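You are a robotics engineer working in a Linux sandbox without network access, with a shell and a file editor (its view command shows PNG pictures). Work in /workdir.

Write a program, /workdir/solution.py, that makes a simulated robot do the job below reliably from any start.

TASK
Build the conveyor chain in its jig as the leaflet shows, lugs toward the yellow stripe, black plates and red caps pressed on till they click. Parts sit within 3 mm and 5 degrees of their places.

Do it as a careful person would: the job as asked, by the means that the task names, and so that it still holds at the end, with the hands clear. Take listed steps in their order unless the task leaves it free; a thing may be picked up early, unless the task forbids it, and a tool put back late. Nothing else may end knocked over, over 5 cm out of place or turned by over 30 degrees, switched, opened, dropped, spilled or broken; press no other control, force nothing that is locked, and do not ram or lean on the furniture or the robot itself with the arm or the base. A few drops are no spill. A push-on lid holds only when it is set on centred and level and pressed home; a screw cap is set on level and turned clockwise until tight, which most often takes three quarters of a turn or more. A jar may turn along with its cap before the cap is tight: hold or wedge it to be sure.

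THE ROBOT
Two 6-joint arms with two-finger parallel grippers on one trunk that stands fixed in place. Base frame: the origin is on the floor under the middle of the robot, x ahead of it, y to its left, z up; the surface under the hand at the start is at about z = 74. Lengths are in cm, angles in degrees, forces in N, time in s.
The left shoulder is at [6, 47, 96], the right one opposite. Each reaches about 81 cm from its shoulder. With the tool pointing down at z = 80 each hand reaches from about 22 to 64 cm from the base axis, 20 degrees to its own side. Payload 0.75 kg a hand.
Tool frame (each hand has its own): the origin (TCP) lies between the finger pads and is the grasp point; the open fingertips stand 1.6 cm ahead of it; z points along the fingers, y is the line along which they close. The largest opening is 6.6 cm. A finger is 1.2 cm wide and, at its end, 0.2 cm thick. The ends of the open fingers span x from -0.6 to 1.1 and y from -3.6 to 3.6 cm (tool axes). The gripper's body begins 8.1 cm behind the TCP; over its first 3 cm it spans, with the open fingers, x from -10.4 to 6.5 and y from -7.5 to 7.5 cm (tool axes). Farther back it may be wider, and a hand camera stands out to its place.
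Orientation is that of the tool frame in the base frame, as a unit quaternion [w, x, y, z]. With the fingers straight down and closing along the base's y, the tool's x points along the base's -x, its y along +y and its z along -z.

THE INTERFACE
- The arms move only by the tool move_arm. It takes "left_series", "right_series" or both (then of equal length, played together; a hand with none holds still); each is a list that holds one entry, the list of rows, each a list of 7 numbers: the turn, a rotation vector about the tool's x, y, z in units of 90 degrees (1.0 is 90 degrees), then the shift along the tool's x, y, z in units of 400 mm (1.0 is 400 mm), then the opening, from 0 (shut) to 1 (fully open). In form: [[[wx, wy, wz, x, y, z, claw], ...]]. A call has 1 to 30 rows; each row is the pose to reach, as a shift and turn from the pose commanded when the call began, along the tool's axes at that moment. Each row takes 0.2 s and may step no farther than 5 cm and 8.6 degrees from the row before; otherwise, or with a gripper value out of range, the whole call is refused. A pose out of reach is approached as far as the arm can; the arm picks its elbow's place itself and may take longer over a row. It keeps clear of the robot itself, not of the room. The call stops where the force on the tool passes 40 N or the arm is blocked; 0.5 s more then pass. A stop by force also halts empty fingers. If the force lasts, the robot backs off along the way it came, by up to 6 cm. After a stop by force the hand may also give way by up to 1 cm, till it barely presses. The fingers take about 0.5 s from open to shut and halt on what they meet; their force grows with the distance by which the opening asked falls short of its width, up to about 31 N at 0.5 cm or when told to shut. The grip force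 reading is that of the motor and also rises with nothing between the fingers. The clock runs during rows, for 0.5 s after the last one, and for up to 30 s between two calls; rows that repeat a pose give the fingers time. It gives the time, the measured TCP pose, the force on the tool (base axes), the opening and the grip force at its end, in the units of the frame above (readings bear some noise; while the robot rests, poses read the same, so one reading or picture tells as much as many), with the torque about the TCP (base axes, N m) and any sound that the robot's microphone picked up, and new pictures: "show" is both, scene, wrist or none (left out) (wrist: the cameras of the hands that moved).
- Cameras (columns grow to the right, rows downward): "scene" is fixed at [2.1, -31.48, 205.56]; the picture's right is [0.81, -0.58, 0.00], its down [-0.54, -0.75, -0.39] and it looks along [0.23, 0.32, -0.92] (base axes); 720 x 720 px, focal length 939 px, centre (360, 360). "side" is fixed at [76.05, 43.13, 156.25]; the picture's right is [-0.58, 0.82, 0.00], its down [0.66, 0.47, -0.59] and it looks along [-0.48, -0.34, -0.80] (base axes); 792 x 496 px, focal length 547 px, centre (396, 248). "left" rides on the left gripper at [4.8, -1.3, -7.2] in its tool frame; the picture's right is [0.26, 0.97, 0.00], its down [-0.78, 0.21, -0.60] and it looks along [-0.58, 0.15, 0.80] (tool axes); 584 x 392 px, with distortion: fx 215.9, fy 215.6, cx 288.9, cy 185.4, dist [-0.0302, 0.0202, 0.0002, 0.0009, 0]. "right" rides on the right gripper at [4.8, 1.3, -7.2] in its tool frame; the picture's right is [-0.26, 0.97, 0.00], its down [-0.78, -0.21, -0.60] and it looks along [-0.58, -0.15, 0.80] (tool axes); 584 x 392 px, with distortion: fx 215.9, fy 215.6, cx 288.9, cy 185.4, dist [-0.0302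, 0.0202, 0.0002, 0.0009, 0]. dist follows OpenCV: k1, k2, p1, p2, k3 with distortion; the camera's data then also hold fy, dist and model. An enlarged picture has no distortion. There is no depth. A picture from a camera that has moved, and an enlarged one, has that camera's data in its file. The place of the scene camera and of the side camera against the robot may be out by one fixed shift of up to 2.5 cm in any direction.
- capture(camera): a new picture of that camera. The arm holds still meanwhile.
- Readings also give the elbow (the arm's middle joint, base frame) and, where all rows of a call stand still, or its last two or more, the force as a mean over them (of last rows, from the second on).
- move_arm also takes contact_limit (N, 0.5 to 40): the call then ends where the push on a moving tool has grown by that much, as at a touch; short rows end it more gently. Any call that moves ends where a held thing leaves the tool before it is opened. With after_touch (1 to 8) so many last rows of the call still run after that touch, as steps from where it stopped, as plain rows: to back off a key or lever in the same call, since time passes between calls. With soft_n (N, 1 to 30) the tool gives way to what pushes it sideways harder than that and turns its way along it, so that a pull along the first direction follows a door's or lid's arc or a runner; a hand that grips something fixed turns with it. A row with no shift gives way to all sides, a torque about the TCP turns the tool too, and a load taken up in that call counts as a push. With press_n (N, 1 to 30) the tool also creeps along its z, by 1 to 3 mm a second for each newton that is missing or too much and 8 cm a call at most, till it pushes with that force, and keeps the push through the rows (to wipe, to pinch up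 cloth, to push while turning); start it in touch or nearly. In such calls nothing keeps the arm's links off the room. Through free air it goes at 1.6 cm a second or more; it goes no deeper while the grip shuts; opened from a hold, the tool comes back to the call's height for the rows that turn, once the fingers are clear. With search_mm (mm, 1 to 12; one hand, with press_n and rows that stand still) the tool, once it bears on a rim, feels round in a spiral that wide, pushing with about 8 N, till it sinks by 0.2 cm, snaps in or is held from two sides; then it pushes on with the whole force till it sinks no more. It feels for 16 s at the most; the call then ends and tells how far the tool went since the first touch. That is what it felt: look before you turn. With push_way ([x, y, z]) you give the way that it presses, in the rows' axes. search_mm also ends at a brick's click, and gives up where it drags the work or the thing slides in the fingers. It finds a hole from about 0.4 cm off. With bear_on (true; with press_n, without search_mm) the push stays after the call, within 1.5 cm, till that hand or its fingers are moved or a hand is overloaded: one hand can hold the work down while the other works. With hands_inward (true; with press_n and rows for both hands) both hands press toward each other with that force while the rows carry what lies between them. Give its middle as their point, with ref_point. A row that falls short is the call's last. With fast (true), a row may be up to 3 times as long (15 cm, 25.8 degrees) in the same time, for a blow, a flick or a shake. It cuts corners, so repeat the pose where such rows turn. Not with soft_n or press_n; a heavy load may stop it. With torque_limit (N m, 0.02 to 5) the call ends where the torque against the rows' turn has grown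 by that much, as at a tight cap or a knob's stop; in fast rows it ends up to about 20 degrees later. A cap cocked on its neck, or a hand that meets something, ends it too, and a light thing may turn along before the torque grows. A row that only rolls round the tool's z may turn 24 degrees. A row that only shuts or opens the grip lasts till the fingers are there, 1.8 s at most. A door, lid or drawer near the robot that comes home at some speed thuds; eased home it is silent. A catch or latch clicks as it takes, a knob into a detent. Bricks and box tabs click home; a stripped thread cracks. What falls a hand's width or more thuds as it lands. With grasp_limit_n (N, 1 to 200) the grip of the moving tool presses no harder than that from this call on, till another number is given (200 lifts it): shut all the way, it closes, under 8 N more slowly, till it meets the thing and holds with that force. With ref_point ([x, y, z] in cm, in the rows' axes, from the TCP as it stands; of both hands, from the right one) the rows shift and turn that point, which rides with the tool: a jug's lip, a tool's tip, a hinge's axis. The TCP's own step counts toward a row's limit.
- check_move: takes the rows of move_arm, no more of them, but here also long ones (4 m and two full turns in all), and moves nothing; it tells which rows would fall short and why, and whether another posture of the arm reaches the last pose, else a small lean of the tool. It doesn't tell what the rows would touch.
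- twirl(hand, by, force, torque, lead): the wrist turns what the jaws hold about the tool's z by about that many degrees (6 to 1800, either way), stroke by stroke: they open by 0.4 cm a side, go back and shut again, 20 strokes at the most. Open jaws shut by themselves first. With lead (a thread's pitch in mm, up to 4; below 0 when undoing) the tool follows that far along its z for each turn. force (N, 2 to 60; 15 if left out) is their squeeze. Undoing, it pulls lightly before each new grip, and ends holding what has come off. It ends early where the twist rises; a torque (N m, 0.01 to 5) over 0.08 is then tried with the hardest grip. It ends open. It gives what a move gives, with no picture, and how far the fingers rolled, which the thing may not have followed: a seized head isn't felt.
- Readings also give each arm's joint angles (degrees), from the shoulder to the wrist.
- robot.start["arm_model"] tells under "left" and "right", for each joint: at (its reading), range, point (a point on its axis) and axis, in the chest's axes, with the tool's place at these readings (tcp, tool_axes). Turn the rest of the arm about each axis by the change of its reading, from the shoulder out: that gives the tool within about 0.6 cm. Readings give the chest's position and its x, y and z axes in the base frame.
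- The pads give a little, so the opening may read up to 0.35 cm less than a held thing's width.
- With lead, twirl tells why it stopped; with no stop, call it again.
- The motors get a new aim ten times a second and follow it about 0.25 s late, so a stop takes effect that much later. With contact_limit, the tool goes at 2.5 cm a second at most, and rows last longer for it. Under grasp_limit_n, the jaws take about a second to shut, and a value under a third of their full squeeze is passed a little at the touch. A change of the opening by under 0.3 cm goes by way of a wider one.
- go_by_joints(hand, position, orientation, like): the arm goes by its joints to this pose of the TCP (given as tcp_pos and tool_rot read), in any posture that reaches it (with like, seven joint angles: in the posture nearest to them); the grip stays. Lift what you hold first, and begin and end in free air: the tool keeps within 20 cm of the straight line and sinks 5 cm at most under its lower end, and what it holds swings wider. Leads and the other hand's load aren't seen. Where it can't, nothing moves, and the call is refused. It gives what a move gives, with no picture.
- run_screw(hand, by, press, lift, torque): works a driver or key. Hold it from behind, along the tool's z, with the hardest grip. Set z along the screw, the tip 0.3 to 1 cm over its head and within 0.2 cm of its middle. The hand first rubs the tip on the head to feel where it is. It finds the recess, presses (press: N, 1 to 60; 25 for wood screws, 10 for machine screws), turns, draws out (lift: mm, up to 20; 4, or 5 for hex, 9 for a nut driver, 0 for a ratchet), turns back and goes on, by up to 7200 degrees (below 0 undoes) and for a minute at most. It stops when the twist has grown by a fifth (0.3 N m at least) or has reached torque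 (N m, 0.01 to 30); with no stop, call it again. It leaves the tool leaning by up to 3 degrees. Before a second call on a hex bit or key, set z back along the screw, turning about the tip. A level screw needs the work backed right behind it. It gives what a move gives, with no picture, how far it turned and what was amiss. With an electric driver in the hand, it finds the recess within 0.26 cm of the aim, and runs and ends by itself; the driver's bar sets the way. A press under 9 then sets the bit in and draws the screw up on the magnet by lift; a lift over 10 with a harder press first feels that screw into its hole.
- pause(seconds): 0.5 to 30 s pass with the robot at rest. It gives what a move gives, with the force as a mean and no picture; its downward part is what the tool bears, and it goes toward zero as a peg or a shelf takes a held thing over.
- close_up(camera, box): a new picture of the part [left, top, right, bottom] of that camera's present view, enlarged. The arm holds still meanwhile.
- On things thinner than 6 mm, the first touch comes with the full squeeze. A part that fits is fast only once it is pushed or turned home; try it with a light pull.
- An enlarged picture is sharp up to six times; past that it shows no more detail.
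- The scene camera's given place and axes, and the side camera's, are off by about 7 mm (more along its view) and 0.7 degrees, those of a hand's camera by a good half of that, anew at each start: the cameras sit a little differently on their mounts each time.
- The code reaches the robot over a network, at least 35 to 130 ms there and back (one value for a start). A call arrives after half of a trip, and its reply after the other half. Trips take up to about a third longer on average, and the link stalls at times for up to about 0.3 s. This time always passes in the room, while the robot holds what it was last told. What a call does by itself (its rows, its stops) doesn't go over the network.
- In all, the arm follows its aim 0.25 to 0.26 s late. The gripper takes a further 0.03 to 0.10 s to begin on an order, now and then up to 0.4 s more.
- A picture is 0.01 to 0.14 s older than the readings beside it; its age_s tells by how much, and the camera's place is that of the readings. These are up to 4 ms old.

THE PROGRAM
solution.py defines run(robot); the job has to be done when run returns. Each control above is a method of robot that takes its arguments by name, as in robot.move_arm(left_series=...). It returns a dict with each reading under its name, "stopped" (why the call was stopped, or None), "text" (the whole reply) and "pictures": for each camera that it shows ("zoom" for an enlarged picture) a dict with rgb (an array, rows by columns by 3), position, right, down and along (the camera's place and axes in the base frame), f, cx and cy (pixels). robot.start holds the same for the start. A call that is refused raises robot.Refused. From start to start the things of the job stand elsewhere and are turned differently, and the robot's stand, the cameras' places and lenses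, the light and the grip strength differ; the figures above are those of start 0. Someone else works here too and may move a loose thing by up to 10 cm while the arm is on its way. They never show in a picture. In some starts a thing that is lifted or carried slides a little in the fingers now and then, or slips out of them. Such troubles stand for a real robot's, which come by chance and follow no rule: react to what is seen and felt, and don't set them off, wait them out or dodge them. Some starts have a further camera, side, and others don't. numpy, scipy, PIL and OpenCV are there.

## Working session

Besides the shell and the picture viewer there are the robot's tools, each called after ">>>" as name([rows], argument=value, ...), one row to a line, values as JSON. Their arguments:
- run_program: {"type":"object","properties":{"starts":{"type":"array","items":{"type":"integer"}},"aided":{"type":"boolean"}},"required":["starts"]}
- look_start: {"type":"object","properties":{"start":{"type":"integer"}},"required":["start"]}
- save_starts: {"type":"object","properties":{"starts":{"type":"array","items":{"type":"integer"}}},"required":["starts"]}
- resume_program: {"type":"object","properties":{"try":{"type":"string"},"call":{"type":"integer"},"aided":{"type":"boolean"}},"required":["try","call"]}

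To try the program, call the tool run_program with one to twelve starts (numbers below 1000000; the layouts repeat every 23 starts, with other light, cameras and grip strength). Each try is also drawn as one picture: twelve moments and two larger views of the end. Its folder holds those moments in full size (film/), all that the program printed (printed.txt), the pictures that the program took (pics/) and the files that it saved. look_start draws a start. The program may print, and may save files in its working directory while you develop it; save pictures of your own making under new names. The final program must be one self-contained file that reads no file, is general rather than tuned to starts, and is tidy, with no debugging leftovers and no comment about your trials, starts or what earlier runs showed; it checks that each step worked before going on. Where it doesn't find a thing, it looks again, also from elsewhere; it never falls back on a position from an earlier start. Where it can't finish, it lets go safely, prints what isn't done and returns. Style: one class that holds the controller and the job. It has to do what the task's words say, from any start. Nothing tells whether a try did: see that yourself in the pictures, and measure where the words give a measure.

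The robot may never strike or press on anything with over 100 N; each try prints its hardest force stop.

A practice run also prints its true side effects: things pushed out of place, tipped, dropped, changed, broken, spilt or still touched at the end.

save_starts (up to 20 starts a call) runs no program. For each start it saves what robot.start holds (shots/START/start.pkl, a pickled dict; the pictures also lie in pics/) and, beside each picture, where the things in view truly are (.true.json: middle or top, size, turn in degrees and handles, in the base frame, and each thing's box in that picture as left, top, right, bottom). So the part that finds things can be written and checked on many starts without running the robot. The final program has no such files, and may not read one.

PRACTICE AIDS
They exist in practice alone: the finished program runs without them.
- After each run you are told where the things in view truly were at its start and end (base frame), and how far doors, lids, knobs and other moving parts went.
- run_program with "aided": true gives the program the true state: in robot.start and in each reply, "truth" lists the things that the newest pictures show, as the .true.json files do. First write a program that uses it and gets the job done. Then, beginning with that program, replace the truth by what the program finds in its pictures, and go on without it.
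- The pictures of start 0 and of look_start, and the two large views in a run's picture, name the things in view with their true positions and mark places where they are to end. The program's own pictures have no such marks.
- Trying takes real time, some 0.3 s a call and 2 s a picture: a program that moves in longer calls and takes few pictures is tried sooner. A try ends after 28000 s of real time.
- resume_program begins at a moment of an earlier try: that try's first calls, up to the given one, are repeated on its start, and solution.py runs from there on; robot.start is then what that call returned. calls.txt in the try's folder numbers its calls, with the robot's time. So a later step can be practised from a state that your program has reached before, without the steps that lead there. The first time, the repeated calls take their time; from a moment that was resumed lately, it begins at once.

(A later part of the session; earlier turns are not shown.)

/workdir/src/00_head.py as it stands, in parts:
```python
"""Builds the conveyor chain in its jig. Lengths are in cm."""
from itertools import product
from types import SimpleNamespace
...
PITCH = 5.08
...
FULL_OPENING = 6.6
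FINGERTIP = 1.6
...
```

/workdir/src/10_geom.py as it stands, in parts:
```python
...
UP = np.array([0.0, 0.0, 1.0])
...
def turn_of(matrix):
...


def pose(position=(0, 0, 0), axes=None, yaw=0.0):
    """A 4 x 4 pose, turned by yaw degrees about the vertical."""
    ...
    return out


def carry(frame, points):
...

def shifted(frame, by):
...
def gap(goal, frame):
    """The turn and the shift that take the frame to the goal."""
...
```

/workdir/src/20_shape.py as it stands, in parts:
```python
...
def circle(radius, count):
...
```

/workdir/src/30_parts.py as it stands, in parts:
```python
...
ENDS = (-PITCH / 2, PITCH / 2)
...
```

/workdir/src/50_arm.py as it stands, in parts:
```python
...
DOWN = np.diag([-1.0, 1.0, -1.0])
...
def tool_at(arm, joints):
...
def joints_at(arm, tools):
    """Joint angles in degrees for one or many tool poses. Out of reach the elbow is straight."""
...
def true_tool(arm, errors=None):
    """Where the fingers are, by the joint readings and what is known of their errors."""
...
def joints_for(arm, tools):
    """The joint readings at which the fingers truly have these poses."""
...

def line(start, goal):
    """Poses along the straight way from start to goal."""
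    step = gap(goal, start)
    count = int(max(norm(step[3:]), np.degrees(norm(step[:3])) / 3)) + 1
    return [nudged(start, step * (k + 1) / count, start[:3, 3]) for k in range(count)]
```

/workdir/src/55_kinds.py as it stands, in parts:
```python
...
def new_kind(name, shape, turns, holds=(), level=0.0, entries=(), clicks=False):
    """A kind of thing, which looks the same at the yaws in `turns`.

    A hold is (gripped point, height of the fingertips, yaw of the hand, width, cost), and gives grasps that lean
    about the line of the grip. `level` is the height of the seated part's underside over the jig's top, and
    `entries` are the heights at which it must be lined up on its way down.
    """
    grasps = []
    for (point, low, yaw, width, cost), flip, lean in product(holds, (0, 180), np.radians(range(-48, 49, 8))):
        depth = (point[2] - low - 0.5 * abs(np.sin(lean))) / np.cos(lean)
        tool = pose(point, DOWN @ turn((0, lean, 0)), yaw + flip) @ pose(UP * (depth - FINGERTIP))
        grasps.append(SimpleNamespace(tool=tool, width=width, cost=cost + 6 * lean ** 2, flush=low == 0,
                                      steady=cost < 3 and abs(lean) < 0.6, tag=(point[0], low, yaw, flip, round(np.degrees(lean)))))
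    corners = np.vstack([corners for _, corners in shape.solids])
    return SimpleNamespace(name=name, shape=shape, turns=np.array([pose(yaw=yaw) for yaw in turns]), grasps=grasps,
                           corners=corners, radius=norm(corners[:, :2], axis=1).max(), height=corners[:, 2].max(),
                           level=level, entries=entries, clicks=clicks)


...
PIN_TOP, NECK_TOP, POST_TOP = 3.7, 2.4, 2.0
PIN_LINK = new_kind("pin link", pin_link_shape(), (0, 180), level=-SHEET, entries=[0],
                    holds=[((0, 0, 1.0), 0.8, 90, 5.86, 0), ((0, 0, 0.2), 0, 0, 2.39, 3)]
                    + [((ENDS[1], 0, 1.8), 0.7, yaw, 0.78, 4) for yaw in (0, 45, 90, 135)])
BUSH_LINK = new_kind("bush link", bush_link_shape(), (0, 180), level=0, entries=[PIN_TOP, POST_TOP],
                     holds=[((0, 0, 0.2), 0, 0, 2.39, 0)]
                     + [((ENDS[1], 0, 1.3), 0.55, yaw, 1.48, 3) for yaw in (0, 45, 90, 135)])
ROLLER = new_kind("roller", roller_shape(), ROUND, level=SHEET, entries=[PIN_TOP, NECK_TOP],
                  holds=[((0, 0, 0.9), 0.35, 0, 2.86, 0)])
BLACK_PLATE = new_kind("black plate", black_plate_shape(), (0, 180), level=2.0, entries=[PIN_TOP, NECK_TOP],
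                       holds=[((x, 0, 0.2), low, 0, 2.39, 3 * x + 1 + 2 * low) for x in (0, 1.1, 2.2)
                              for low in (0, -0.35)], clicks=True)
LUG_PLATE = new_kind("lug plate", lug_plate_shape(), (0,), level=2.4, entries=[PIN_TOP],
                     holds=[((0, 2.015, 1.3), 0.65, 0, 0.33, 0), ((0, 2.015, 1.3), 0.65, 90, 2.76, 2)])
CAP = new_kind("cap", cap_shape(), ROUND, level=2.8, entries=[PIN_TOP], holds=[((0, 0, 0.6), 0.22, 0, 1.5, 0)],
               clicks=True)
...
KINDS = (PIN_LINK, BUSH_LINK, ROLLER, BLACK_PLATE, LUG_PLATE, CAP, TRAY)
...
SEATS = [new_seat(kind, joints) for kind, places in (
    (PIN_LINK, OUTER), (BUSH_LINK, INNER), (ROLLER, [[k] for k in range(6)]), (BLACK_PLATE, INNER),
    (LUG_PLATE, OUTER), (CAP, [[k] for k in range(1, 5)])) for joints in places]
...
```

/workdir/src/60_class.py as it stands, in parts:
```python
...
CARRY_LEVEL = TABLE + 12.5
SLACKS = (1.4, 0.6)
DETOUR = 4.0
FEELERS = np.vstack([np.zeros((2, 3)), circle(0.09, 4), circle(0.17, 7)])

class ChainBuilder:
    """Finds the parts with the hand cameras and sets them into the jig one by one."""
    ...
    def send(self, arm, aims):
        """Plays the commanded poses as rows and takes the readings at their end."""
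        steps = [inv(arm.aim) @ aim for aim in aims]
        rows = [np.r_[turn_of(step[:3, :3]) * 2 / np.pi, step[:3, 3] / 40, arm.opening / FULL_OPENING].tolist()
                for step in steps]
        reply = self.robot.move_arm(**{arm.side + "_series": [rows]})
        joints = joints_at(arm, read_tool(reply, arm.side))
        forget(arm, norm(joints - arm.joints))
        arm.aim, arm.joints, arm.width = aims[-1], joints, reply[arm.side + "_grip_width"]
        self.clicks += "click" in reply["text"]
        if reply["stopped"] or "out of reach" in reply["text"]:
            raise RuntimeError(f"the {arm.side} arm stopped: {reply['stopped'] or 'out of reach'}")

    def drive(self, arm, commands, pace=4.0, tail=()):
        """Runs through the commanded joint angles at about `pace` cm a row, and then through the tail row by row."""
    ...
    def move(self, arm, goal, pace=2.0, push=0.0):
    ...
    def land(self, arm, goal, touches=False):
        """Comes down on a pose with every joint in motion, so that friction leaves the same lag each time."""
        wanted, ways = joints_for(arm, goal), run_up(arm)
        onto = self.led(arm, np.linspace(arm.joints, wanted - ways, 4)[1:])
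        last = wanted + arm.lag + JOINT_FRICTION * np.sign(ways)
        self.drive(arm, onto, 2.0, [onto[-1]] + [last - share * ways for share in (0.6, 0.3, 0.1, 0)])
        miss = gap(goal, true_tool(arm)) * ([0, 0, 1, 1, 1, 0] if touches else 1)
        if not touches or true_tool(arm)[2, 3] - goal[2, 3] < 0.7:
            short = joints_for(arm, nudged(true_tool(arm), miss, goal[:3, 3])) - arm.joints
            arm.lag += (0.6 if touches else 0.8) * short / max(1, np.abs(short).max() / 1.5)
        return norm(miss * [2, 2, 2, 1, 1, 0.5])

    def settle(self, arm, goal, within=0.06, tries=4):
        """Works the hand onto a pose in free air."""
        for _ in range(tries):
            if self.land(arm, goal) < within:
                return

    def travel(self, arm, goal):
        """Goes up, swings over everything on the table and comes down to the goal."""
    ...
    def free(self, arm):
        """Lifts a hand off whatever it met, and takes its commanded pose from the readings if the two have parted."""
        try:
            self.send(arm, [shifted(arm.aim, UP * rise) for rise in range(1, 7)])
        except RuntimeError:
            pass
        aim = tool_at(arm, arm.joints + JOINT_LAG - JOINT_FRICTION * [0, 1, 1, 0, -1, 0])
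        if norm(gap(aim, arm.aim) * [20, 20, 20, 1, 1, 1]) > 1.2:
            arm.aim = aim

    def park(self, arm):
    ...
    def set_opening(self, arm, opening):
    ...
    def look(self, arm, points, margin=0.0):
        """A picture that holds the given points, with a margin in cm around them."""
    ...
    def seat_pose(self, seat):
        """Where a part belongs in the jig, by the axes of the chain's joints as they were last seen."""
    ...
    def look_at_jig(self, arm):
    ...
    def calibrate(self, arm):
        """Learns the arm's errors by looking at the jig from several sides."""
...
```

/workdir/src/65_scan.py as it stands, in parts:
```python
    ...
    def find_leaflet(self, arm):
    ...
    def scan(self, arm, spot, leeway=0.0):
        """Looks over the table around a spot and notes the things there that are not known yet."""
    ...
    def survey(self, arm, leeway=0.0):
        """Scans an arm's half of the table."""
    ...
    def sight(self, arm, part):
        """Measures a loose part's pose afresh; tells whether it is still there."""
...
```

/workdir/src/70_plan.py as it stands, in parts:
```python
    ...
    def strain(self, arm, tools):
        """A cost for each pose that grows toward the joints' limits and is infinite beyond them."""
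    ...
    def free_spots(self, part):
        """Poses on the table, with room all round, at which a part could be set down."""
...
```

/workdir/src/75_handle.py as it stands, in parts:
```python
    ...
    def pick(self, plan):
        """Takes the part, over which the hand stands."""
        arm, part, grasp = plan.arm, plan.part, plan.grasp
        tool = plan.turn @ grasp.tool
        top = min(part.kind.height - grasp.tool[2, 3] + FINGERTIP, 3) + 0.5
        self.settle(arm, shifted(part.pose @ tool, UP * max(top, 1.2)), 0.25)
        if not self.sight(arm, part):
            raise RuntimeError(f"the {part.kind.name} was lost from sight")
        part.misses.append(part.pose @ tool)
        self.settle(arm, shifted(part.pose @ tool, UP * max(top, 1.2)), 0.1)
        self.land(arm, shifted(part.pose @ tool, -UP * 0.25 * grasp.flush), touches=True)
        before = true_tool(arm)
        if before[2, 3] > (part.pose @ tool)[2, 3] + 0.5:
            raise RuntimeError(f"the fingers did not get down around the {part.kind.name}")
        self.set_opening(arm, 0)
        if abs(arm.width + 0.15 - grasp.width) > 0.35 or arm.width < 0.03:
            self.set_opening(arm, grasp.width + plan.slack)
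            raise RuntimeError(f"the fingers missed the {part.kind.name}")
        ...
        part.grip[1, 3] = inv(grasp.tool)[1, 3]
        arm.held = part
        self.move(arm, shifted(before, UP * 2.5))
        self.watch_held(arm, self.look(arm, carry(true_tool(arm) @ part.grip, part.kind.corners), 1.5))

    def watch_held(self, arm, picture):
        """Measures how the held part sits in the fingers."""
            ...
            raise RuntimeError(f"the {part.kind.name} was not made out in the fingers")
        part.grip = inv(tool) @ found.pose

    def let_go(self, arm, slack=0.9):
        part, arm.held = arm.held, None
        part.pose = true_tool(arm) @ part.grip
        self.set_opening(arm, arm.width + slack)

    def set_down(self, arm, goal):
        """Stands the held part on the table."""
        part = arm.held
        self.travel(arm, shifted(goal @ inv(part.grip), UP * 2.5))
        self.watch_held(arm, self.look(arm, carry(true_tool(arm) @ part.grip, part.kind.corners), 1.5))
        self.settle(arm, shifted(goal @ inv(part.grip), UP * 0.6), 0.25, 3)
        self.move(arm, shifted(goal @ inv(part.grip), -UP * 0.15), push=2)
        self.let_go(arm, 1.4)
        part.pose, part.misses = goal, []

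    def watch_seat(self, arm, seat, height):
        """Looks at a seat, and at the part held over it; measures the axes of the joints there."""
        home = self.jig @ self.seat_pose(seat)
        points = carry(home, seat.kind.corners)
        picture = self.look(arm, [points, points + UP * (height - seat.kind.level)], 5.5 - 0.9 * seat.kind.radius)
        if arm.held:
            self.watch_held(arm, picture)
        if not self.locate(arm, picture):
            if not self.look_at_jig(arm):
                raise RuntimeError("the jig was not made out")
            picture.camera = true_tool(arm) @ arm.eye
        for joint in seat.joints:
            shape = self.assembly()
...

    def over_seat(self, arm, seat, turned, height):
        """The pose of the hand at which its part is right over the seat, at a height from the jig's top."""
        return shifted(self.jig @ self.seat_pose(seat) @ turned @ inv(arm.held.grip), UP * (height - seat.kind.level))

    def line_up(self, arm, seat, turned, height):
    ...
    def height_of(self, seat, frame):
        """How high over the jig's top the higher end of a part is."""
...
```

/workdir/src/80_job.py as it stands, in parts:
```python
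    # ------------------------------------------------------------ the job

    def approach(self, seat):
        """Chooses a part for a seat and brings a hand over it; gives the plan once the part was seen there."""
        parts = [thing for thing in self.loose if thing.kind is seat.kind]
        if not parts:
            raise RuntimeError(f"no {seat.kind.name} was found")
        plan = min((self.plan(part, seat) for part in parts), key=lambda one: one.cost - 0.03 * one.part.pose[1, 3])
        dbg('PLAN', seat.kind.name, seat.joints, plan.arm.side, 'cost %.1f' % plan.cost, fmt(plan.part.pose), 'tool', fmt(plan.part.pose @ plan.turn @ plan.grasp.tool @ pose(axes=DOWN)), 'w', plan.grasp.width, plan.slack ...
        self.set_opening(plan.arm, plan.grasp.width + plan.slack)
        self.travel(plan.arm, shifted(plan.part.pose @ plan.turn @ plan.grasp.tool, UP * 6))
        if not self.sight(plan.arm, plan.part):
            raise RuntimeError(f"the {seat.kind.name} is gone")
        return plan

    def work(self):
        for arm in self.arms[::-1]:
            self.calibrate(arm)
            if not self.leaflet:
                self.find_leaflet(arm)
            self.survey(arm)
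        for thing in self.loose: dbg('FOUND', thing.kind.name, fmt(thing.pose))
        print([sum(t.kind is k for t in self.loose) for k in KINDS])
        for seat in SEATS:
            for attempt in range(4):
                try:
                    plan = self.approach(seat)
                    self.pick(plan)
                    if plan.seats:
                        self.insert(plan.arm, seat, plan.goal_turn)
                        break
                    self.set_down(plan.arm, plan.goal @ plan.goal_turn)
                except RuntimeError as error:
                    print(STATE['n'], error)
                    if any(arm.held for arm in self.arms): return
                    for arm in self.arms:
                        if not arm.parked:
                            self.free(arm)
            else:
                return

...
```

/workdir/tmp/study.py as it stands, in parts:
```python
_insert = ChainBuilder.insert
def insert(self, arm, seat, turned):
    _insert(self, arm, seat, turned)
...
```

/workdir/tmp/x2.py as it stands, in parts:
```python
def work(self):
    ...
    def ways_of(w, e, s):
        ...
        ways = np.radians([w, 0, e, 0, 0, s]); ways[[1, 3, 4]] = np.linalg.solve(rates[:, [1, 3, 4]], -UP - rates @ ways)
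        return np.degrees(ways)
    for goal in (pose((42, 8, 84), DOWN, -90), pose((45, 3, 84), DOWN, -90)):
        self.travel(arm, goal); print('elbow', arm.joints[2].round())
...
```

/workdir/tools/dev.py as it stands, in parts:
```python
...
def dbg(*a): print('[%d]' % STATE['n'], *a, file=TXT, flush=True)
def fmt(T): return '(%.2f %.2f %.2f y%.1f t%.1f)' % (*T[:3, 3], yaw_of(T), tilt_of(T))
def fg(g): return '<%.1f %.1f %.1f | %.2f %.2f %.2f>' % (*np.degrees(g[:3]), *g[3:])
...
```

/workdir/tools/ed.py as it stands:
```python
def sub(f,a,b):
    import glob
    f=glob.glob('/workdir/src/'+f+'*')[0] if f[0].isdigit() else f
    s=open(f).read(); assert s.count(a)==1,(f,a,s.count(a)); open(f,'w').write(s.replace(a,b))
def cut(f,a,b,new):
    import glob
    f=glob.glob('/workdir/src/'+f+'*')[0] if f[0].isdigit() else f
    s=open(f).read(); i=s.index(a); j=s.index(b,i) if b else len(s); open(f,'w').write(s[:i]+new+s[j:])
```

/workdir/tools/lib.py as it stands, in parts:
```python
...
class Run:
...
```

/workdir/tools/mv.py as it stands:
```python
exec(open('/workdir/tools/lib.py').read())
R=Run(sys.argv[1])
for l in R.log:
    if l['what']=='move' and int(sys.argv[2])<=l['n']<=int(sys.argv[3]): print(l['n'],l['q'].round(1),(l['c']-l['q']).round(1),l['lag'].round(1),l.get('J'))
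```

```bash
cd /workdir && grep -E "RES|REPLY" runs/015*/log.txt | cut -c1-220
```

```text
[131] RES    landed h=-0.16 <0.4 -0.2 0.1 | -0.00 0.06 0.23>
[133] RES S h=-0.28 <0.5 0.0 -0.1 | -0.01 0.05 0.12>
[140] RES    landed h=0.11 <-0.0 0.2 -0.2 | -0.13 -0.02 0.50>
[142] RES S h=-0.27 <0.7 0.0 -0.1 | -0.02 0.04 0.13>
[148] RES    landed h=0.14 <0.2 0.4 0.2 | -0.21 -0.01 0.52>
[150] RES S h=-0.18 <1.6 -0.7 -0.4 | -0.10 0.05 0.19>
[155] RES    landed h=0.13 <-1.5 -0.8 -0.6 | 0.12 -0.02 0.50>
[157] RES S h=-0.12 <1.1 -0.7 -0.4 | 0.03 0.07 0.25>
[164] RES    landed h=-0.12 <0.4 0.0 0.1 | 0.01 0.09 0.28>
[166] RES S h=-0.15 <2.2 0.1 -0.0 | 0.06 0.11 0.25>
[175] RES    landed h=-0.08 <-0.0 -0.2 0.1 | 0.02 0.11 0.31>
[176] REPLY None {'the left tool went since the first touch': [0.07, -0.04, -0.28]}
[177] RES B h=-0.19 <2.0 -0.3 -0.1 | 0.06 0.10 0.20>
[191] RES    landed h=0.25 <0.3 0.3 -0.1 | -0.15 -0.08 0.63>
[192] REPLY None {'the left tool went since the first touch': [0.12, -0.05, -0.28]}
[193] RES B h=0.06 <3.0 -1.9 -0.5 | -0.03 0.10 0.38>
[203] RES    landed h=0.02 <0.0 0.0 -0.2 | -0.17 -0.19 0.42>
[204] REPLY None {'the left tool went since the first touch': [0.15, -0.25, -0.35]}
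[205] RES B h=-0.13 <-4.9 1.4 1.0 | 0.03 -0.01 0.20>
[212] RES    landed h=0.04 <-5.3 -1.1 -0.6 | 0.13 -0.25 0.39>
[213] REPLY None {'the left tool went since the first touch': [0.21, 0.17, -0.16]}
[214] RES B h=-0.07 <-6.6 -2.0 -2.0 | -0.03 -0.07 0.24>
[215] REPLY stopped in row 6 (left hand): the held thing left the tool; the commanded pose is now the measured one {'stopped in row 6 (left hand)': 'the held thing left the tool; the commanded pose is now the measured on
[227] RES bush link (2.54, 0.55, 90, 0) the bush link was lost from sight
[246] RES bush link (2.54, 0.55, 90, 24) <-2.0 1.2 -1.1 | -0.16 0.15 0.10> 1.44 <0.7 0.1 0.2 | 0.01 -0.03 -0.04> <0.7 -0.2 2.7 | -0.04 -0.10 -0.02> 1.4
[252] RES bush link (0, 0, 0, 16) the left arm cannot reach that far
[263] REPLY None {'left hand out of reach, approached as far as the arm can': "row 4 (row 4: the arm would meet the robot's body; short by 1.1 cm and 1.0 degrees)"}
[263] RES bush link (0, 0, 0, -16) the left arm stopped: out of reach
[280] RES black plate (0, -0.35, 0, 16) <-0.0 0.8 0.0 | 0.04 0.00 0.01> 2.31 <0.1 0.1 -0.0 | 0.01 -0.00 -0.01> <0.2 -0.2 0.0 | -0.00 -0.00 -0.01> 2.31
[301] RES black plate (0, 0, 0, 0) <-0.4 -0.1 -0.0 | -0.03 0.01 0.02> 2.31 <0.1 0.6 -0.1 | -0.01 0.00 0.33> <-0.2 0.2 -0.1 | -0.01 0.00 0.32> 2.31
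[322] RES black plate (0, 0, 0, 16) <0.2 0.7 -0.1 | 0.03 0.01 -0.02> 2.31 <-0.1 0.4 -0.1 | 0.01 -0.00 -0.01> <0.1 0.2 -0.0 | -0.01 -0.01 -0.01> 2.31
[346] RES black plate (0, 0, 0, -16) <-0.3 0.1 -0.1 | 0.15 0.01 0.04> 2.31 <0.0 -0.0 -0.0 | 0.00 0.00 -0.00> <-0.1 0.0 0.0 | -0.00 0.00 -0.00> 2.31
[372] RES black plate (2.2, 0, 0, 0) <-0.2 -0.2 -0.2 | 0.03 -0.00 0.01> 2.31 <0.2 0.4 -0.0 | 0.00 -0.00 0.00> <0.1 -3.1 0.0 | -0.02 0.01 0.16> 2.31
[395] RES black plate (0, 0, 0, -32) <0.0 -0.7 0.6 | -0.03 0.01 0.12> 2.27 <-0.1 0.0 0.1 | 0.00 0.00 0.02> <0.1 2.2 -0.6 | 0.02 -0.00 0.08> 2.27
[419] RES black plate (2.2, 0, 0, 16) <-0.3 0.7 1.8 | 0.05 0.07 0.03> 2.31 <0.1 -0.1 0.0 | 0.00 -0.01 0.01> <0.3 -0.2 0.1 | -0.00 -0.00 0.00> 2.31
[444] RES roller (0, 0.35, 0, 0) <-0.1 -0.0 -0.2 | 0.04 0.00 -0.02> 2.69 <0.1 0.0 -0.0 | 0.00 -0.00 -0.01> <-0.0 -0.1 0.0 | 0.00 0.00 0.00> 2.69
[464] RES roller (0, 0.35, 0, -24) <-0.3 0.3 0.2 | 0.06 0.01 0.03> 2.69 <-0.0 -0.1 0.0 | 0.00 0.00 0.00> <0.1 0.1 -0.0 | 0.00 -0.00 0.01> 2.69
[474] REPLY None {'right hand out of reach, approached as far as the arm can': "row 4 (row 4: the arm would meet the robot's body; short by 0.8 cm and 2.0 degrees)"}
[474] RES roller (0, 0.35, 0, 24) the right arm stopped: out of reach
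[491] RES lug plate (0, 0.65, 0, 0) <-0.2 0.6 -0.1 | 0.06 -0.01 -0.07> 0.32 <-0.1 -0.7 0.1 | -0.02 0.00 -0.04> <0.1 -0.4 0.2 | -0.01 -0.00 -0.06> 0.32
[515] RES lug plate (0, 0.65, 0, 16) <0.6 0.8 0.1 | 0.15 0.01 -0.02> 0.32 <-0.4 0.7 -0.0 | -0.01 -0.01 0.04> <-0.6 0.1 0.1 | -0.00 -0.00 0.02> 0.32
[540] RES lug plate (0, 0.65, 90, 0) <0.2 0.9 0.0 | 0.07 0.01 0.03> 2.69 <0.4 0.3 0.3 | -0.00 -0.01 -0.01> <-0.6 0.5 -0.2 | -0.01 -0.01 -0.02> 2.69
[561] RES lug plate (0, 0.65, 90, -24) <-0.4 -0.5 0.7 | -0.10 0.03 -0.05> 2.69 <0.2 0.0 0.1 | 0.01 -0.00 -0.01> <0.4 -4.6 -0.4 | -0.03 -0.01 0.21> 2.69
[584] RES lug plate (0, 0.65, 0, -32) <0.3 0.6 0.5 | 0.02 -0.01 0.00> 0.32 <-0.5 -1.9 0.2 | 0.00 0.03 0.16> <-0.6 -3.8 0.1 | -0.04 0.03 0.32> 0.32
[606] RES cap (0, 0.22, 0, 0) <-0.3 0.7 0.0 | 0.11 0.01 -0.02> 1.4 <0.1 0.1 -0.0 | 0.00 -0.00 -0.01> <0.2 0.0 -0.0 | -0.00 -0.00 -0.00> 1.4
[629] RES cap (0, 0.22, 0, -24) <-0.7 0.3 0.3 | 0.00 0.02 -0.06> 1.4 <0.1 0.2 -0.1 | 0.01 -0.00 -0.00> <0.1 0.1 -0.0 | 0.01 -0.00 0.00> 1.4
[651] RES cap (0, 0.22, 0, 24) <0.6 0.5 -0.0 | 0.03 -0.01 -0.12> 1.4 <0.3 -0.1 0.1 | -0.02 -0.00 0.02> <0.3 -0.1 0.1 | -0.00 -0.00 0.00> 1.4
```

```bash
cd /workdir && ./lg 015 213 228 "jig|other|miss|watch_held"; ./lg 015 246 252 "jig|other|miss|watch_held"; python3 tools/see.py 015 3 520 r131 r214 r218 r224 r227 r241
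```

```text
[213] REPLY None {'the left tool went since the first touch': [0.21, 0.17, -0.16]}
[214] RES B h=-0.07 <-6.6 -2.0 -2.0 | -0.03 -0.07 0.24>
[215] REPLY stopped in row 6 (left hand): the held thing left the tool; the commanded pose is now the measured one {'stopped in row 6 (left hand)': 'the held thing left t
[215] l free<test_search<work 6 (42.72 7.91 80.61 y-174.7 t8.1) lag [-0.2 -2.8 -0.1 0.2 2.4 -2.1] F [0.5, -0.6, 1.8] w 0.0
[216] l land<settle<line_up 7 (41.98 7.95 77.61 y-173.1 t1.8) lag [ 0.6 -0.3 0.2 -0.3 -1. 0.1] F [-8.3, 8.5, 22.8] w 0.0
[217] l land<settle<line_up 7 (42.75 8.09 77.25 y-171.4 t1.8) lag [ 0.3 -1.4 0.4 -0.3 -0.9 0.7] F [-0.5, 1.1, 14.0] w 0.0
[218] l land<settle<line_up 8 (42.86 7.74 77.85 y-172.3 t0.7) lag [ 0.4 -1.7 0.1 -0.4 -0.3 0.3] F [0.7, -1.6, 1.6] w 0.0
[219] l land<settle<line_up 7 (42.97 7.77 78.29 y-172.0 t0.4) lag [ 0.3 -1.5 -0.2 -0.2 0.1 0.2] F [0.9, -0.5, 1.8] w 0.0
[221] l set_opening<work<run 1 (42.92 7.85 78.04 y-172.0 t0.7) lag [ 0.2 -1.8 -0.1 -0.2 0. 0.1] F [-2.3, 1.9, 2.0] w 6.61
[222] l free<work<run 6 (42.55 8.23 82.23 y-172.0 t2.6) lag [ 0.2 -3.5 -0.9 -0.2 0.4 0.1] F [-0.3, -0.3, -3.9] w 6.61
[223] l set_opening<test_grasps<work 1 (42.54 8.25 82.39 y-172.0 t2.7) lag [-0. -1.5 0. -0.1 -0.3 -0.1] F [0.2, -0.3, -3.8] w 2.9
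[224] l swing<travel<test_grasps 8 (31.45 25.84 82.37 y174.8 t0.7) lag [ 0. 0.6 0.6 0.1 -0.4 -0. ] F [0.1, -1.3, 1.7] w 2.9
[225] fit bush link sight<test_grasps<work s=0.40 n=287 (31.62 28.28 73.70 y84.5 t1.0) <1.0 -0.3 -0.2 | -0.07 -0.21 -0.30>
[225] fit bush link sight<test_grasps<work s=0.71 n=286 (31.66 28.15 73.88 y84.6 t0.5) <1.2 -0.5 -0.5 | -0.01 0.08 -0.09>
[225] fit bush link sight<test_grasps<work s=0.71 n=286 (31.66 28.15 73.88 y84.6 t0.5) <0.0 -0.0 0.0 | 0.00 0.00 -0.00>
[226] l land<settle<pick 7 (31.41 25.52 78.46 y174.9 t0.7) lag [ 0.3 0.6 0.4 -0.3 -0. 0.5] F [-0.2, -1.2, 2.1] w 2.9
[227] fit bush link sight<pick<test_grasps s=0.00 n=265 (31.69 28.07 73.87 y84.7 t0.1) <0.1 0.0 0.1 | 0.03 -0.08 -0.00>
[227] fit bush link sight<pick<test_grasps s=0.00 n=158 (30.67 27.00 74.17 y82.4 t6.7) <0.0 0.0 0.0 | 0.00 -0.00 -0.00>
[227] fit bush link sight<pick<test_grasps s=0.00 n=200 (30.67 26.98 74.17 y82.4 t6.6) <0.1 0.0 0.0 | 0.00 -0.02 -0.00>
[227] RES bush link (2.54, 0.55, 90, 0) the bush link was lost from sight
[228] l set_opening<test_grasps<work 1 (31.38 25.57 78.32 y174.8 t0.7) lag [-0.1 0.4 0.4 0.6 -0. -0.6] F [-0.9, 0.5, 2.3] w 5.0
[246] RES bush link (2.54, 0.55, 90, 24) <-2.0 1.2 -1.1 | -0.16 0.15 0.10> 1.44 <0.7 0.1 0.2 | 0.01 -0.03 -0.04> <0.7 -0.2 2.7 | -0.04 -0.10 -0.02> 1.4
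[247] l swing<travel<set_down 6 (54.54 2.20 78.79 y-178.1 t22.8) lag [ 0. 0.5 -0.2 0.4 0. -0.1] F [0.6, -0.9, 1.4] w 1.4
[249] l land<settle<set_down 6 (54.66 2.26 76.63 y-178.6 t22.5) lag [ 0.1 -0.5 1.5 0.1 -1. -0.5] F [0.6, -0.7, 0.3] w 1.4
[250] l move<set_down<test_grasps 1 (54.71 2.15 76.49 y-177.6 t22.8) lag [-0.3 -0.1 1.9 0.3 -1.2 -0.8] F [1.1, -1.4, 5.3] w 1.4
[251] l set_opening<let_go<set_down 1 (54.74 2.18 76.51 y-177.7 t22.9) lag [-0.4 0.1 1.6 0.2 -0.9 -0.8] F [-3.3, 4.2, 1.3] w 2.8
[252] l set_opening<test_grasps<work 1 (54.70 2.15 76.50 y-177.6 t22.7) lag [-0.4 -0. 1.9 0.5 -1.1 -0.9] F [0.5, 0.0, -0.5] w 3.81
[252] RES bush link (0, 0, 0, 16) the left arm cannot reach that far
```

View /workdir/tmp/a.jpg

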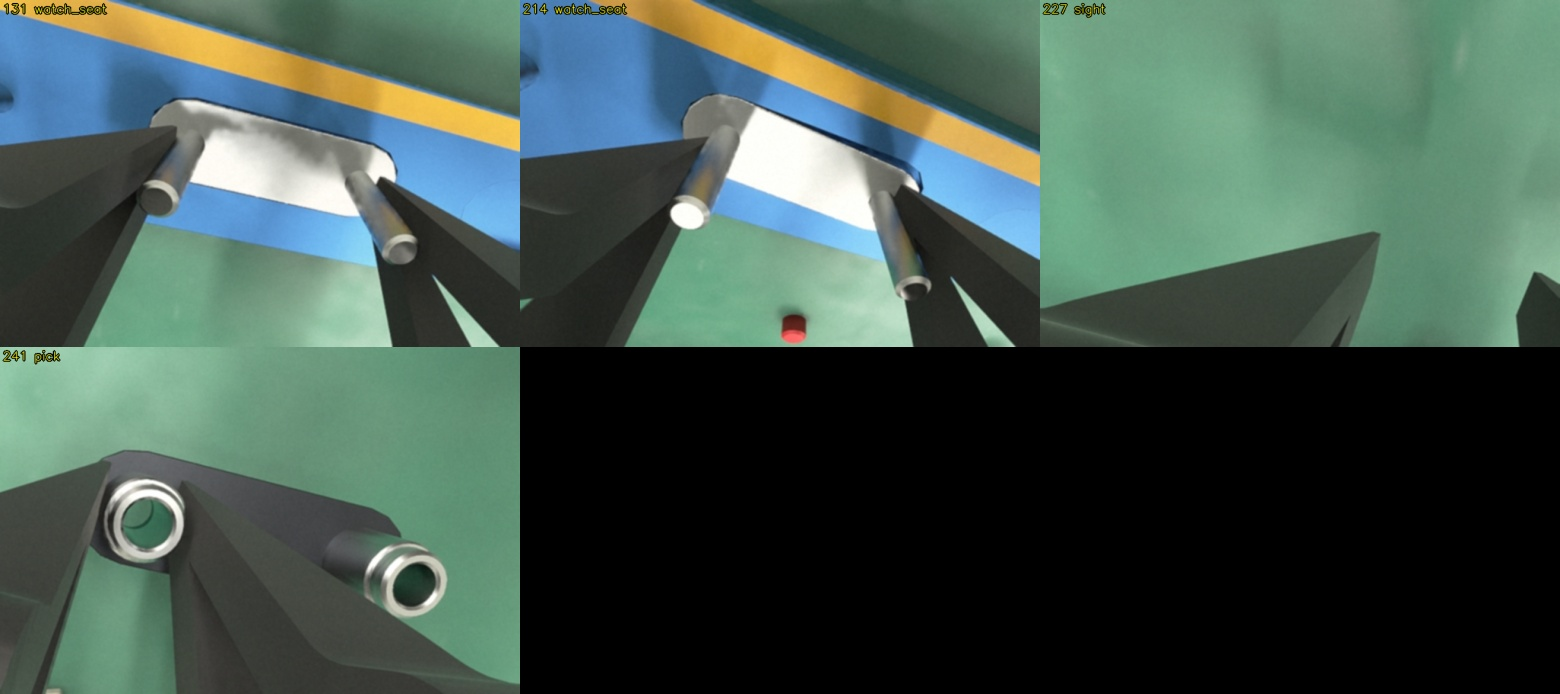

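```bash
cd /workdir
grep CHECK runs/009*/log.txt | cut -c1-260 | awk 'NR==1||NR==4||NR==7||NR==10||NR==13'; ./lg 015 258 263 "fit"; ./lg 015 470 474 "fit"; python3 tools/mv.py 015 263 263;  python3 tools/mv.py 015 474 474; python3 - <<'EOF'
exec(open('/workdir/tools/lib.py').read())
R=Run('015')
for n in (241,470):
    for k in range(n,n+5):
        if k in R.pics: print(R.pics[k]['side'],np.degrees(R.pics[k]['errors'][:6]),R.pics[k]['errors'][12:15]);break
EOF
grep CHECK runs/009*/log.txt | awk '{print $3,$4,$5,$6,$7,$8,$9}' | paste - - -
```

```text
[73] CHECK 24 0 every row is in reach
[76] CHECK 22 0 left hand would fall short: row 1 (row 1: the arm would meet the robot's body; short by 7.1 cm and 67.0 degrees; no clear posture reaches the last pose from here; it does with the tool turned by [-11.0, 11.0, 0.0] degrees about the base axes)
[79] CHECK 21 0 left hand would fall short: row 1 (row 1: the arm would meet the robot's body; short by 8.2 cm and 76.0 degrees; no clear posture reaches the last pose from here; it does with the tool turned by [-11.0, 11.0, 0.0] degrees about the base axes)
[82] CHECK 20 0 left hand would fall short: row 1 (row 1: the arm would meet the robot's body; short by 9.0 cm and 83.0 degrees; no clear posture reaches the last pose from here; it does with the tool turned by [-11.0, 11.0, 0.0] degrees about the base axes)
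[85] CHECK 19 0 left hand would fall short: row 1 (row 1: the arm would meet the robot's body; short by 9.7 cm and 86.0 degrees; no clear posture reaches the last pose from here; it does with the tool turned by [0.0, 15.0, 0.0] degrees about the base axes)
[259] l land<settle<pick 7 (25.54 35.07 78.35 y99.7 t15.2) lag [ 0.3 0.6 0.6 -0. -0.1 0.3] F [0.8, -0.5, 2.0] w 3.81
[259] miss <0.7 0.4 -0.1 | -0.02 0.23 -0.09> elbow 133
[261] l land<settle<pick 7 (25.59 35.39 78.09 y99.0 t15.9) lag [ 0. 0.4 0.4 0.4 0.2 -0.4] F [1.7, -1.8, 0.5] w 3.81
[261] miss <0.2 -0.1 0.5 | 0.01 -0.10 0.11> elbow 133
[262] l land<settle<pick 7 (25.66 35.27 78.30 y99.6 t16.3) lag [ 0.1 0.4 0.8 0.5 -0.4 -0.2] F [0.8, -1.0, 2.1] w 3.81
[262] miss <-0.2 -0.2 -0.2 | -0.06 0.02 -0.09> elbow 133
[263] REPLY None {'left hand out of reach, approached as far as the arm can': "row 4 (row 4: the arm would meet the robot's body; short by 1.1 cm and 1.0 degrees)"}
[263] l land<pick<test_grasps 7 (25.79 35.16 76.47 y100.8 t17.0) lag [ 0.8 2.6 1.6 1.1 -4.2 0.6] F [-2.3, 1.8, 2.7] w 3.81
[263] RES bush link (0, 0, 0, -16) the left arm stopped: out of reach
[470] r set_opening<test_grasps<work 1 (27.49 -18.14 75.87 y-0.4 t24.2) lag [ 0. 0.6 0. 0.1 -0.2 -0.2] F [-1.2, -2.0, 2.4] w 4.3
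[471] r swing<travel<test_grasps 23 (27.69 -18.12 86.03 y139.6 t24.2) lag [ 0. 0.5 0.2 0.1 -0.3 -0.4] F [-0.1, -2.3, 1.5] w 4.3
[472] r swing<travel<test_grasps 1 (27.73 -17.98 82.31 y139.6 t24.2) lag [-0. 0.6 0.6 -0.1 -0.6 -0.2] F [0.1, 0.1, 2.3] w 4.3
[474] REPLY None {'right hand out of reach, approached as far as the arm can': "row 4 (row 4: the arm would meet the robot's body; short by 0.8 cm and 2.0 degrees)"}
[474] r land<settle<pick 7 (27.74 -17.57 78.94 y137.8 t23.2) lag [ 0.7 1.6 2. -2.5 -2.7 1.1] F [-1.1, -3.3, 2.6] w 4.3
[474] RES roller (0, 0.35, 0, 24) the right arm stopped: out of reach
263 [ -38.5   25.2  132.4   19.3   36.1 -155. ] [ 0.8  2.6  1.6  1.1 -4.2  0.6] [-0.1 -0.5  0.3  0.2 -0.  -0.5] [ 38.5  13.8 143.7 -19.2  36.  154.8]
474 [ 67.8  39.9  97.9 -30.5  54.4 -51.4] [ 0.7  1.6  2.  -2.5 -2.7  1.1] [ 0.  -0.8  0.4 -0.2 -0.3  0. ] [ 67.8  28.7 109.2 -30.6  54.4 -51.4]
left [ 0.46  0.13 -1.52  0.    2.25 -0.38] [ 0.81 -2.   -0.49]
right [-1.49 -0.19 -0.17  2.58 -1.18 -1.14] [-0.41 -1.7  -0.22]
24 0 every row is in reach	24 -90 every row is in reach	24 -160 every row is in reach
22 0 left hand would fall short:	22 -90 left hand would fall short:	22 -160 every row is in reach
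21 0 left hand would fall short:	21 -90 left hand would fall short:	21 -160 left hand would fall short:
20 0 left hand would fall short:	20 -90 left hand would fall short:	20 -160 left hand would fall short:
19 0 left hand would fall short:	19 -90 left hand would fall short:	19 -160 left hand would fall short:
18 0 left hand would fall short:	18 -90 left hand would fall short:	18 -160 left hand would fall short:
```

View /workdir/start0/pics/000_side.png

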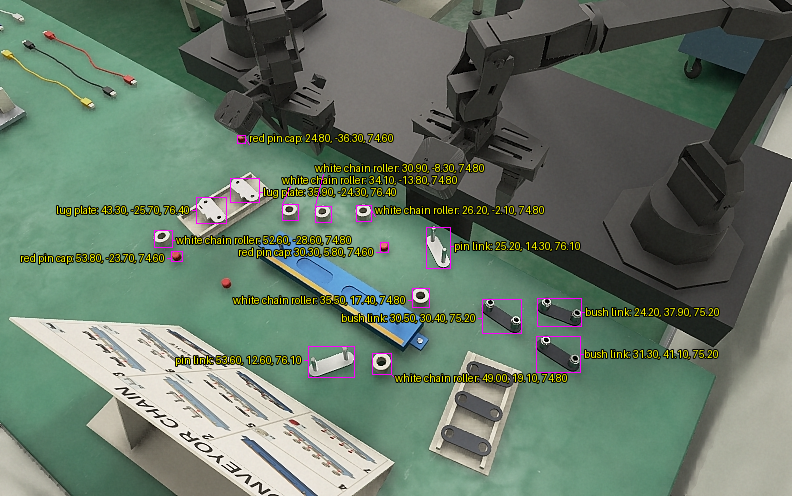

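```bash
cd /workdir && python3 - <<'EOF'
exec(open('/workdir/tools/ed.py').read())
sub('55',', tag=(point[0], low, yaw, flip, round(np.degrees(lean)))))','))')
sub('55','''                     holds=[((0, 0, 0.2), 0, 0, 2.39, 0)]
                     + [((ENDS[1], 0, 1.3), 0.55, yaw, 1.48, 3) for yaw in (0, 45, 90, 135)])''','''                     holds=[((ENDS[1], 0, 1.0), 0.6, 90, 1.48, 0), ((0, 0, 0.2), 0, 0, 2.39, 2.5)]
                     + [((ENDS[1], 0, 1.0), 0.6, yaw, 1.48, 1.5) for yaw in (50, 130)])''')
sub('55','holds=[((0, 0, 0.9), 0.35, 0, 2.86, 0)]','holds=[((0, 0, 0.6), 0.3, 0, 2.86, 0)]')
sub('55','holds=[((0, 0, 0.6), 0.22, 0, 1.5, 0)]','holds=[((0, 0, 0.45), 0.2, 0, 1.5, 0)]')
sub('55','''3 * x + 1 + 2 * low) for x in (0, 1.1, 2.2)
                              for low in (0, -0.35)]''','''2 * x + 1 + 2 * low) for x in (0, 1.1, 2.2)
                              for low in (0, -0.25, -0.5)]''')
sub('55','holds=[((0, 2.015, 1.3), 0.65, 0, 0.33, 0), ((0, 2.015, 1.3), 0.65, 90, 2.76, 2)]','holds=[((0, 2.015, 1.0), 0.6, 0, 0.33, 0), ((0, 2.015, 0.8), 0.4, 90, 2.76, 1.5)]')
sub('60','''        if reply["stopped"] or "out of reach" in reply["text"]:
''','''        if reply["stopped"] or "out of reach" in reply["text"]:
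            arm.aim = tool_at(arm, joints)
''')
sub('60','''    def settle(''','''    def rub(self, arm):
        """Rubs a lightly pressed part to and fro with the wrist while the waist sweeps it across."""
        beats = np.arange(1, 29) * np.pi / 2
        swings = np.outer(np.sin(beats / 7), [0.55, 0, 0, 0, 0, 0.55]) + np.outer(np.sin(beats), [0, 0, 0, 0, 1.6, 0])
        self.send(arm, [tool_at(arm, joints) for joints in joints_at(arm, arm.aim) + swings])

    def settle(''')
sub('60','''        self.drive(arm, onto, 2.0, [onto[-1]] + [last - share * ways for share in (0.6, 0.3, 0.1, 0)])
''','''        shares = (0.8, 0.65, 0.52, 0.4, 0.27, 0.13, 0) if touches else (0.6, 0.3, 0.1, 0)
        self.drive(arm, onto, 2.0, [onto[-1]] + [last - share * ways for share in shares])
''')
sub('50','''    return np.degrees(ways)
''','''    return np.clip(np.degrees(ways), -5, 5)
''')
sub('60','FEELERS = np.vstack([np.zeros((2, 3)), circle(0.09, 4), circle(0.17, 7)])','FEELERS = np.vstack([np.zeros((2, 3)), circle(0.08, 4), circle(0.15, 5)])')
sub('60','SLACKS = (1.4, 0.6)','SLACKS = (1.6, 0.7)')
cut('75','        part.grip = inv(tool) @ found.pose','    def watch_seat(','''        part.grip = inv(tool) @ found.pose

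    def check_grip(self, arm):
        """Refuses a grip in which the part has turned or slid too far to be set in."""
        lean = np.degrees(np.arccos(-arm.held.grip[2, 2]))
        slid = carry(inv(arm.held.grip), UP * FINGERTIP) - carry(arm.held.grasp.tool, UP * FINGERTIP)
        if lean > 40 or abs(arm.held.grip[1, 2]) > 0.2 or slid[2] > (0.22 if arm.held.grasp.flush else 0.65):
            raise RuntimeError(f"the {arm.held.kind.name} has slid in the fingers")

    def look_at_held(self, arm):
        self.watch_held(arm, self.look(arm, carry(true_tool(arm) @ arm.held.grip, arm.held.kind.corners), 1.5))

    def let_go(self, arm, slack=0.9):
        part, arm.held = arm.held, None
        part.pose, part.misses = true_tool(arm) @ part.grip, []
        self.set_opening(arm, arm.width + slack)

    def set_down(self, arm, goal):
        """Stands the held part on the table."""
        part = arm.held
        self.travel(arm, shifted(goal @ inv(part.grip), UP * 2.5))
        with suppress(RuntimeError):
            self.look_at_held(arm)
        self.settle(arm, shifted(goal @ inv(part.grip), UP * 0.5), 0.25, 2)
        self.land(arm, shifted(goal @ inv(part.grip), -UP * 0.15), touches=True)
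        self.let_go(arm, 1.4)
        part.pose = goal

''')
sub('00','from itertools','from contextlib import suppress\nfrom itertools')
sub('60','''        try:
            self.send(arm, [shifted(arm.aim, UP * rise) for rise in range(1, 7)])
        except RuntimeError:
            pass
''','''        with suppress(RuntimeError):
            self.send(arm, [shifted(arm.aim, UP * rise) for rise in range(1, 7)])
''')
sub('75','''        arm.held = part
        self.move(arm, shifted(before, UP * 2.5))
        self.watch_held(arm, self.look(arm, carry(true_tool(arm) @ part.grip, part.kind.corners), 1.5))
''','''        arm.held, part.grasp = part, grasp
        self.move(arm, shifted(before, UP * 2.5))
        self.look_at_held(arm)
''')
cut('75','    def insert(',None,'''    def enter(self, arm, seat, turned, entry):
        """Gets the held part over the top of a pin, post or bush, or over a pocket's rim."""
        pocket = seat.kind is PIN_LINK
        for attempt, aside in enumerate(FEELERS):
            self.land(arm, shifted(self.over_seat(arm, seat, turned, entry - (0.35 if pocket else 0.5)), aside), True)
            if pocket:
                self.rub(arm)
            self.watch_seat(arm, seat, entry)
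            height = self.height_of(seat, true_tool(arm) @ arm.held.grip)
            dbg('ENTRY', seat.kind.name, seat.joints, entry, attempt, 'h=%.2f' % height, fg(gap(inv(self.jig) @ true_tool(arm) @ arm.held.grip, self.seat_pose(seat) @ turned)), 'clicks', self.clicks)
            if height < entry - (0.1 if pocket or entry == NECK_TOP and seat.kind.clicks else 0.2):
                return
        raise RuntimeError(f"the {seat.kind.name} did not go on")

    def insert(self, arm, seat, turned):
        """Lowers the held part into its seat and lets go."""
        part, kind = arm.held, seat.kind
        self.travel(arm, self.over_seat(arm, seat, turned, seat.entries[0] + 2))
        self.look_at_jig(arm)
        self.watch_seat(arm, seat, seat.entries[0] + 2)
        self.line_up(arm, seat, turned, seat.entries[0] + 0.4)
        self.clicks = 0
        for entry in seat.entries:
            self.enter(arm, seat, turned, entry)
        for push in (4, 10, 16, 22, 28) if kind.clicks else (3,):
            height = self.height_of(seat, true_tool(arm) @ part.grip)
            self.move(arm, shifted(true_tool(arm), UP * (kind.level - height)), 0.7, push)
            self.watch_seat(arm, seat, kind.level)
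            dbg('PUSH', push, 'h=%.2f' % self.height_of(seat, true_tool(arm) @ part.grip), 'clicks', self.clicks)
            if self.clicks:
                break
        self.move(arm, true_tool(arm))
        self.let_go(arm)
        self.move(arm, shifted(true_tool(arm), UP * 3.5))
        self.set_opening(arm, FULL_OPENING)
        if not self.sight(arm, part):
            raise RuntimeError(f"the {kind.name} was not seen in its place")
        dbg('SEATED', kind.name, seat.joints, fmt(inv(self.jig) @ part.pose), (self.axes - np.c_[(np.arange(6) - 2.5) * PITCH, np.zeros(6)])[seat.joints].ravel())
        self.loose = [thing for thing in self.loose if thing is not part]
        self.built.append(seat)

''')
sub('75','''        return shifted(self.jig @ self.seat_pose(seat) @ turned @ inv(arm.held.grip), UP''','''        self.check_grip(arm)
        return shifted(self.jig @ self.seat_pose(seat) @ turned @ inv(arm.held.grip), UP''')
open('src/80_job.py','w').write('''    # ------------------------------------------------------------ the job

    def reaches(self, plan):
        """Asks the robot whether the hand gets to a part without meeting the robot's body."""
        arm = plan.arm
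        aim = tool_at(arm, joints_for(arm, shifted(plan.part.pose @ plan.turn @ plan.grasp.tool, -UP * 0.7)))
        if aim[0, 3] > 32:
            return True
        reply = self.robot.check_move(**{arm.side + "_series": [rows_for(arm, [aim])]})
        return "body" not in reply["text"]

    def look_for(self, arm, part):
        """Forgets a part that is not where it was, and looks around there."""
        self.loose = [thing for thing in self.loose if thing is not part]
        self.scan(arm, part.pose[:2, 3])

    def approach(self, seat):
        """Chooses a part for a seat and brings a hand over it; gives the plan once the part was seen there."""
        for _ in range(12):
            for leeway, arm in product((0, 0.1), self.arms):
                if not any(thing.kind is seat.kind for thing in self.loose):
                    self.survey(arm, leeway)
            plans = [self.plan(thing, seat) for thing in self.loose if thing.kind is seat.kind]
            plan = min(plans, key=lambda one: one.cost - 0.03 * one.part.pose[1, 3], default=None)
            if plan is None or plan.cost == np.inf:
                break
            dbg('PLAN', seat.kind.name, seat.joints, plan.arm.side, 'cost %.1f' % plan.cost, fmt(plan.part.pose), 'tool', fmt(plan.part.pose @ plan.turn @ plan.grasp.tool @ pose(axes=DOWN)), 'w', plan.grasp.width, plan.slack, plan.seats, fmt(plan.goal))
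            arm, part, before = plan.arm, plan.part, plan.part.pose
            self.travel(arm, shifted(before @ plan.turn @ plan.grasp.tool, UP * 7))
            self.set_opening(arm, FULL_OPENING)
            if not self.sight(arm, part):
                self.look_for(arm, part)
            elif not self.reaches(plan):
                part.misses.append(part.pose @ plan.turn @ plan.grasp.tool)
            elif norm(gap(part.pose, before) * [5, 5, 5, 1, 1, 1]) < 0.9:
                return plan
        return None

    def advance(self, seat):
        """Moves a part into the seat or nearer to it; tells whether there was one to move."""
        plan = self.approach(seat)
        if plan:
            self.pick(plan)
            if plan.seats:
                self.insert(plan.arm, seat, plan.goal_turn)
            else:
                self.set_down(plan.arm, plan.goal @ plan.goal_turn)
        return plan is not None

    def recover(self, arm):
        """Gets a hand clear after trouble, and puts down or looks for the part that it had."""
        part = arm.held
        self.free(arm)
        if part and arm.width > 0.15:
            spots = self.free_spots(part)
            spots = (spots[:, None] @ part.kind.turns).reshape(-1, 4, 4)
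            tools = spots @ inv(part.grip)
            costs = self.strain(arm, tools) + 0.01 * norm(joints_for(arm, tools) - arm.joints, axis=1)
            self.set_down(arm, spots[costs.argmin()])
        elif part:
            self.let_go(arm)
            self.look_for(arm, part)

    def fill(self, seat):
        """Tries until a seat holds its part; tells whether it does."""
        troubled = False
        for _ in range(10):
            try:
                for arm in self.arms:
                    if troubled and not arm.parked:
                        self.recover(arm)
                troubled = False
                if not self.advance(seat):
                    return False
                if any(seat is done for done in self.built):
                    return True
            except (RuntimeError, self.robot.Refused) as trouble:
                print(STATE['n'], f"Trying again: {trouble}.")
                troubled = True
        return False

    def work(self):
        for arm in self.arms[::-1]:
            self.calibrate(arm)
            if not self.leaflet:
                self.find_leaflet(arm)
            self.survey(arm)
        for thing in self.loose: dbg('FOUND', thing.kind.name, fmt(thing.pose))
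        print([sum(t.kind is k for t in self.loose) for k in KINDS])
        for seat in SEATS:
            if not self.fill(seat):
                print(f"Not done: the {seat.kind.name} at joints {seat.joints} and all steps after it.")
                break
        for arm in self.arms:
            self.park(arm)


def run(robot):
    ChainBuilder(robot).work()
''')
sub('60','''        steps = [inv(arm.aim) @ aim for aim in aims]
        rows = [np.r_[turn_of(step[:3, :3]) * 2 / np.pi, step[:3, 3] / 40, arm.opening / FULL_OPENING].tolist()
                for step in steps]
        reply = self.robot.move_arm(**{arm.side + "_series": [rows]})
''','''        reply = self.robot.move_arm(**{arm.side + "_series": [rows_for(arm, aims)]})
''')
sub('50','''def line(start''','''def rows_for(arm, aims):
    steps = [inv(arm.aim) @ aim for aim in aims]
    return [np.r_[turn_of(step[:3, :3]) * 2 / np.pi, step[:3, 3] / 40, arm.opening / FULL_OPENING].tolist()
            for step in steps]


def line(start''')
sub('75','''        self.settle(arm, shifted(part.pose @ tool, UP * max(top, 1.2)), 0.25)
        if not self.sight(arm, part):
            raise RuntimeError(f"the {part.kind.name} was lost from sight")
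''','''        self.settle(arm, shifted(part.pose @ tool, UP * max(top, 1.8)), 0.25)
        if not self.sight(arm, part):
            raise RuntimeError(f"the {part.kind.name} was lost from sight")
        arm.opening = min(grasp.width + plan.slack, FULL_OPENING)
''')
EOF
./mk tmp/study.py
```

```text
(no output)
```

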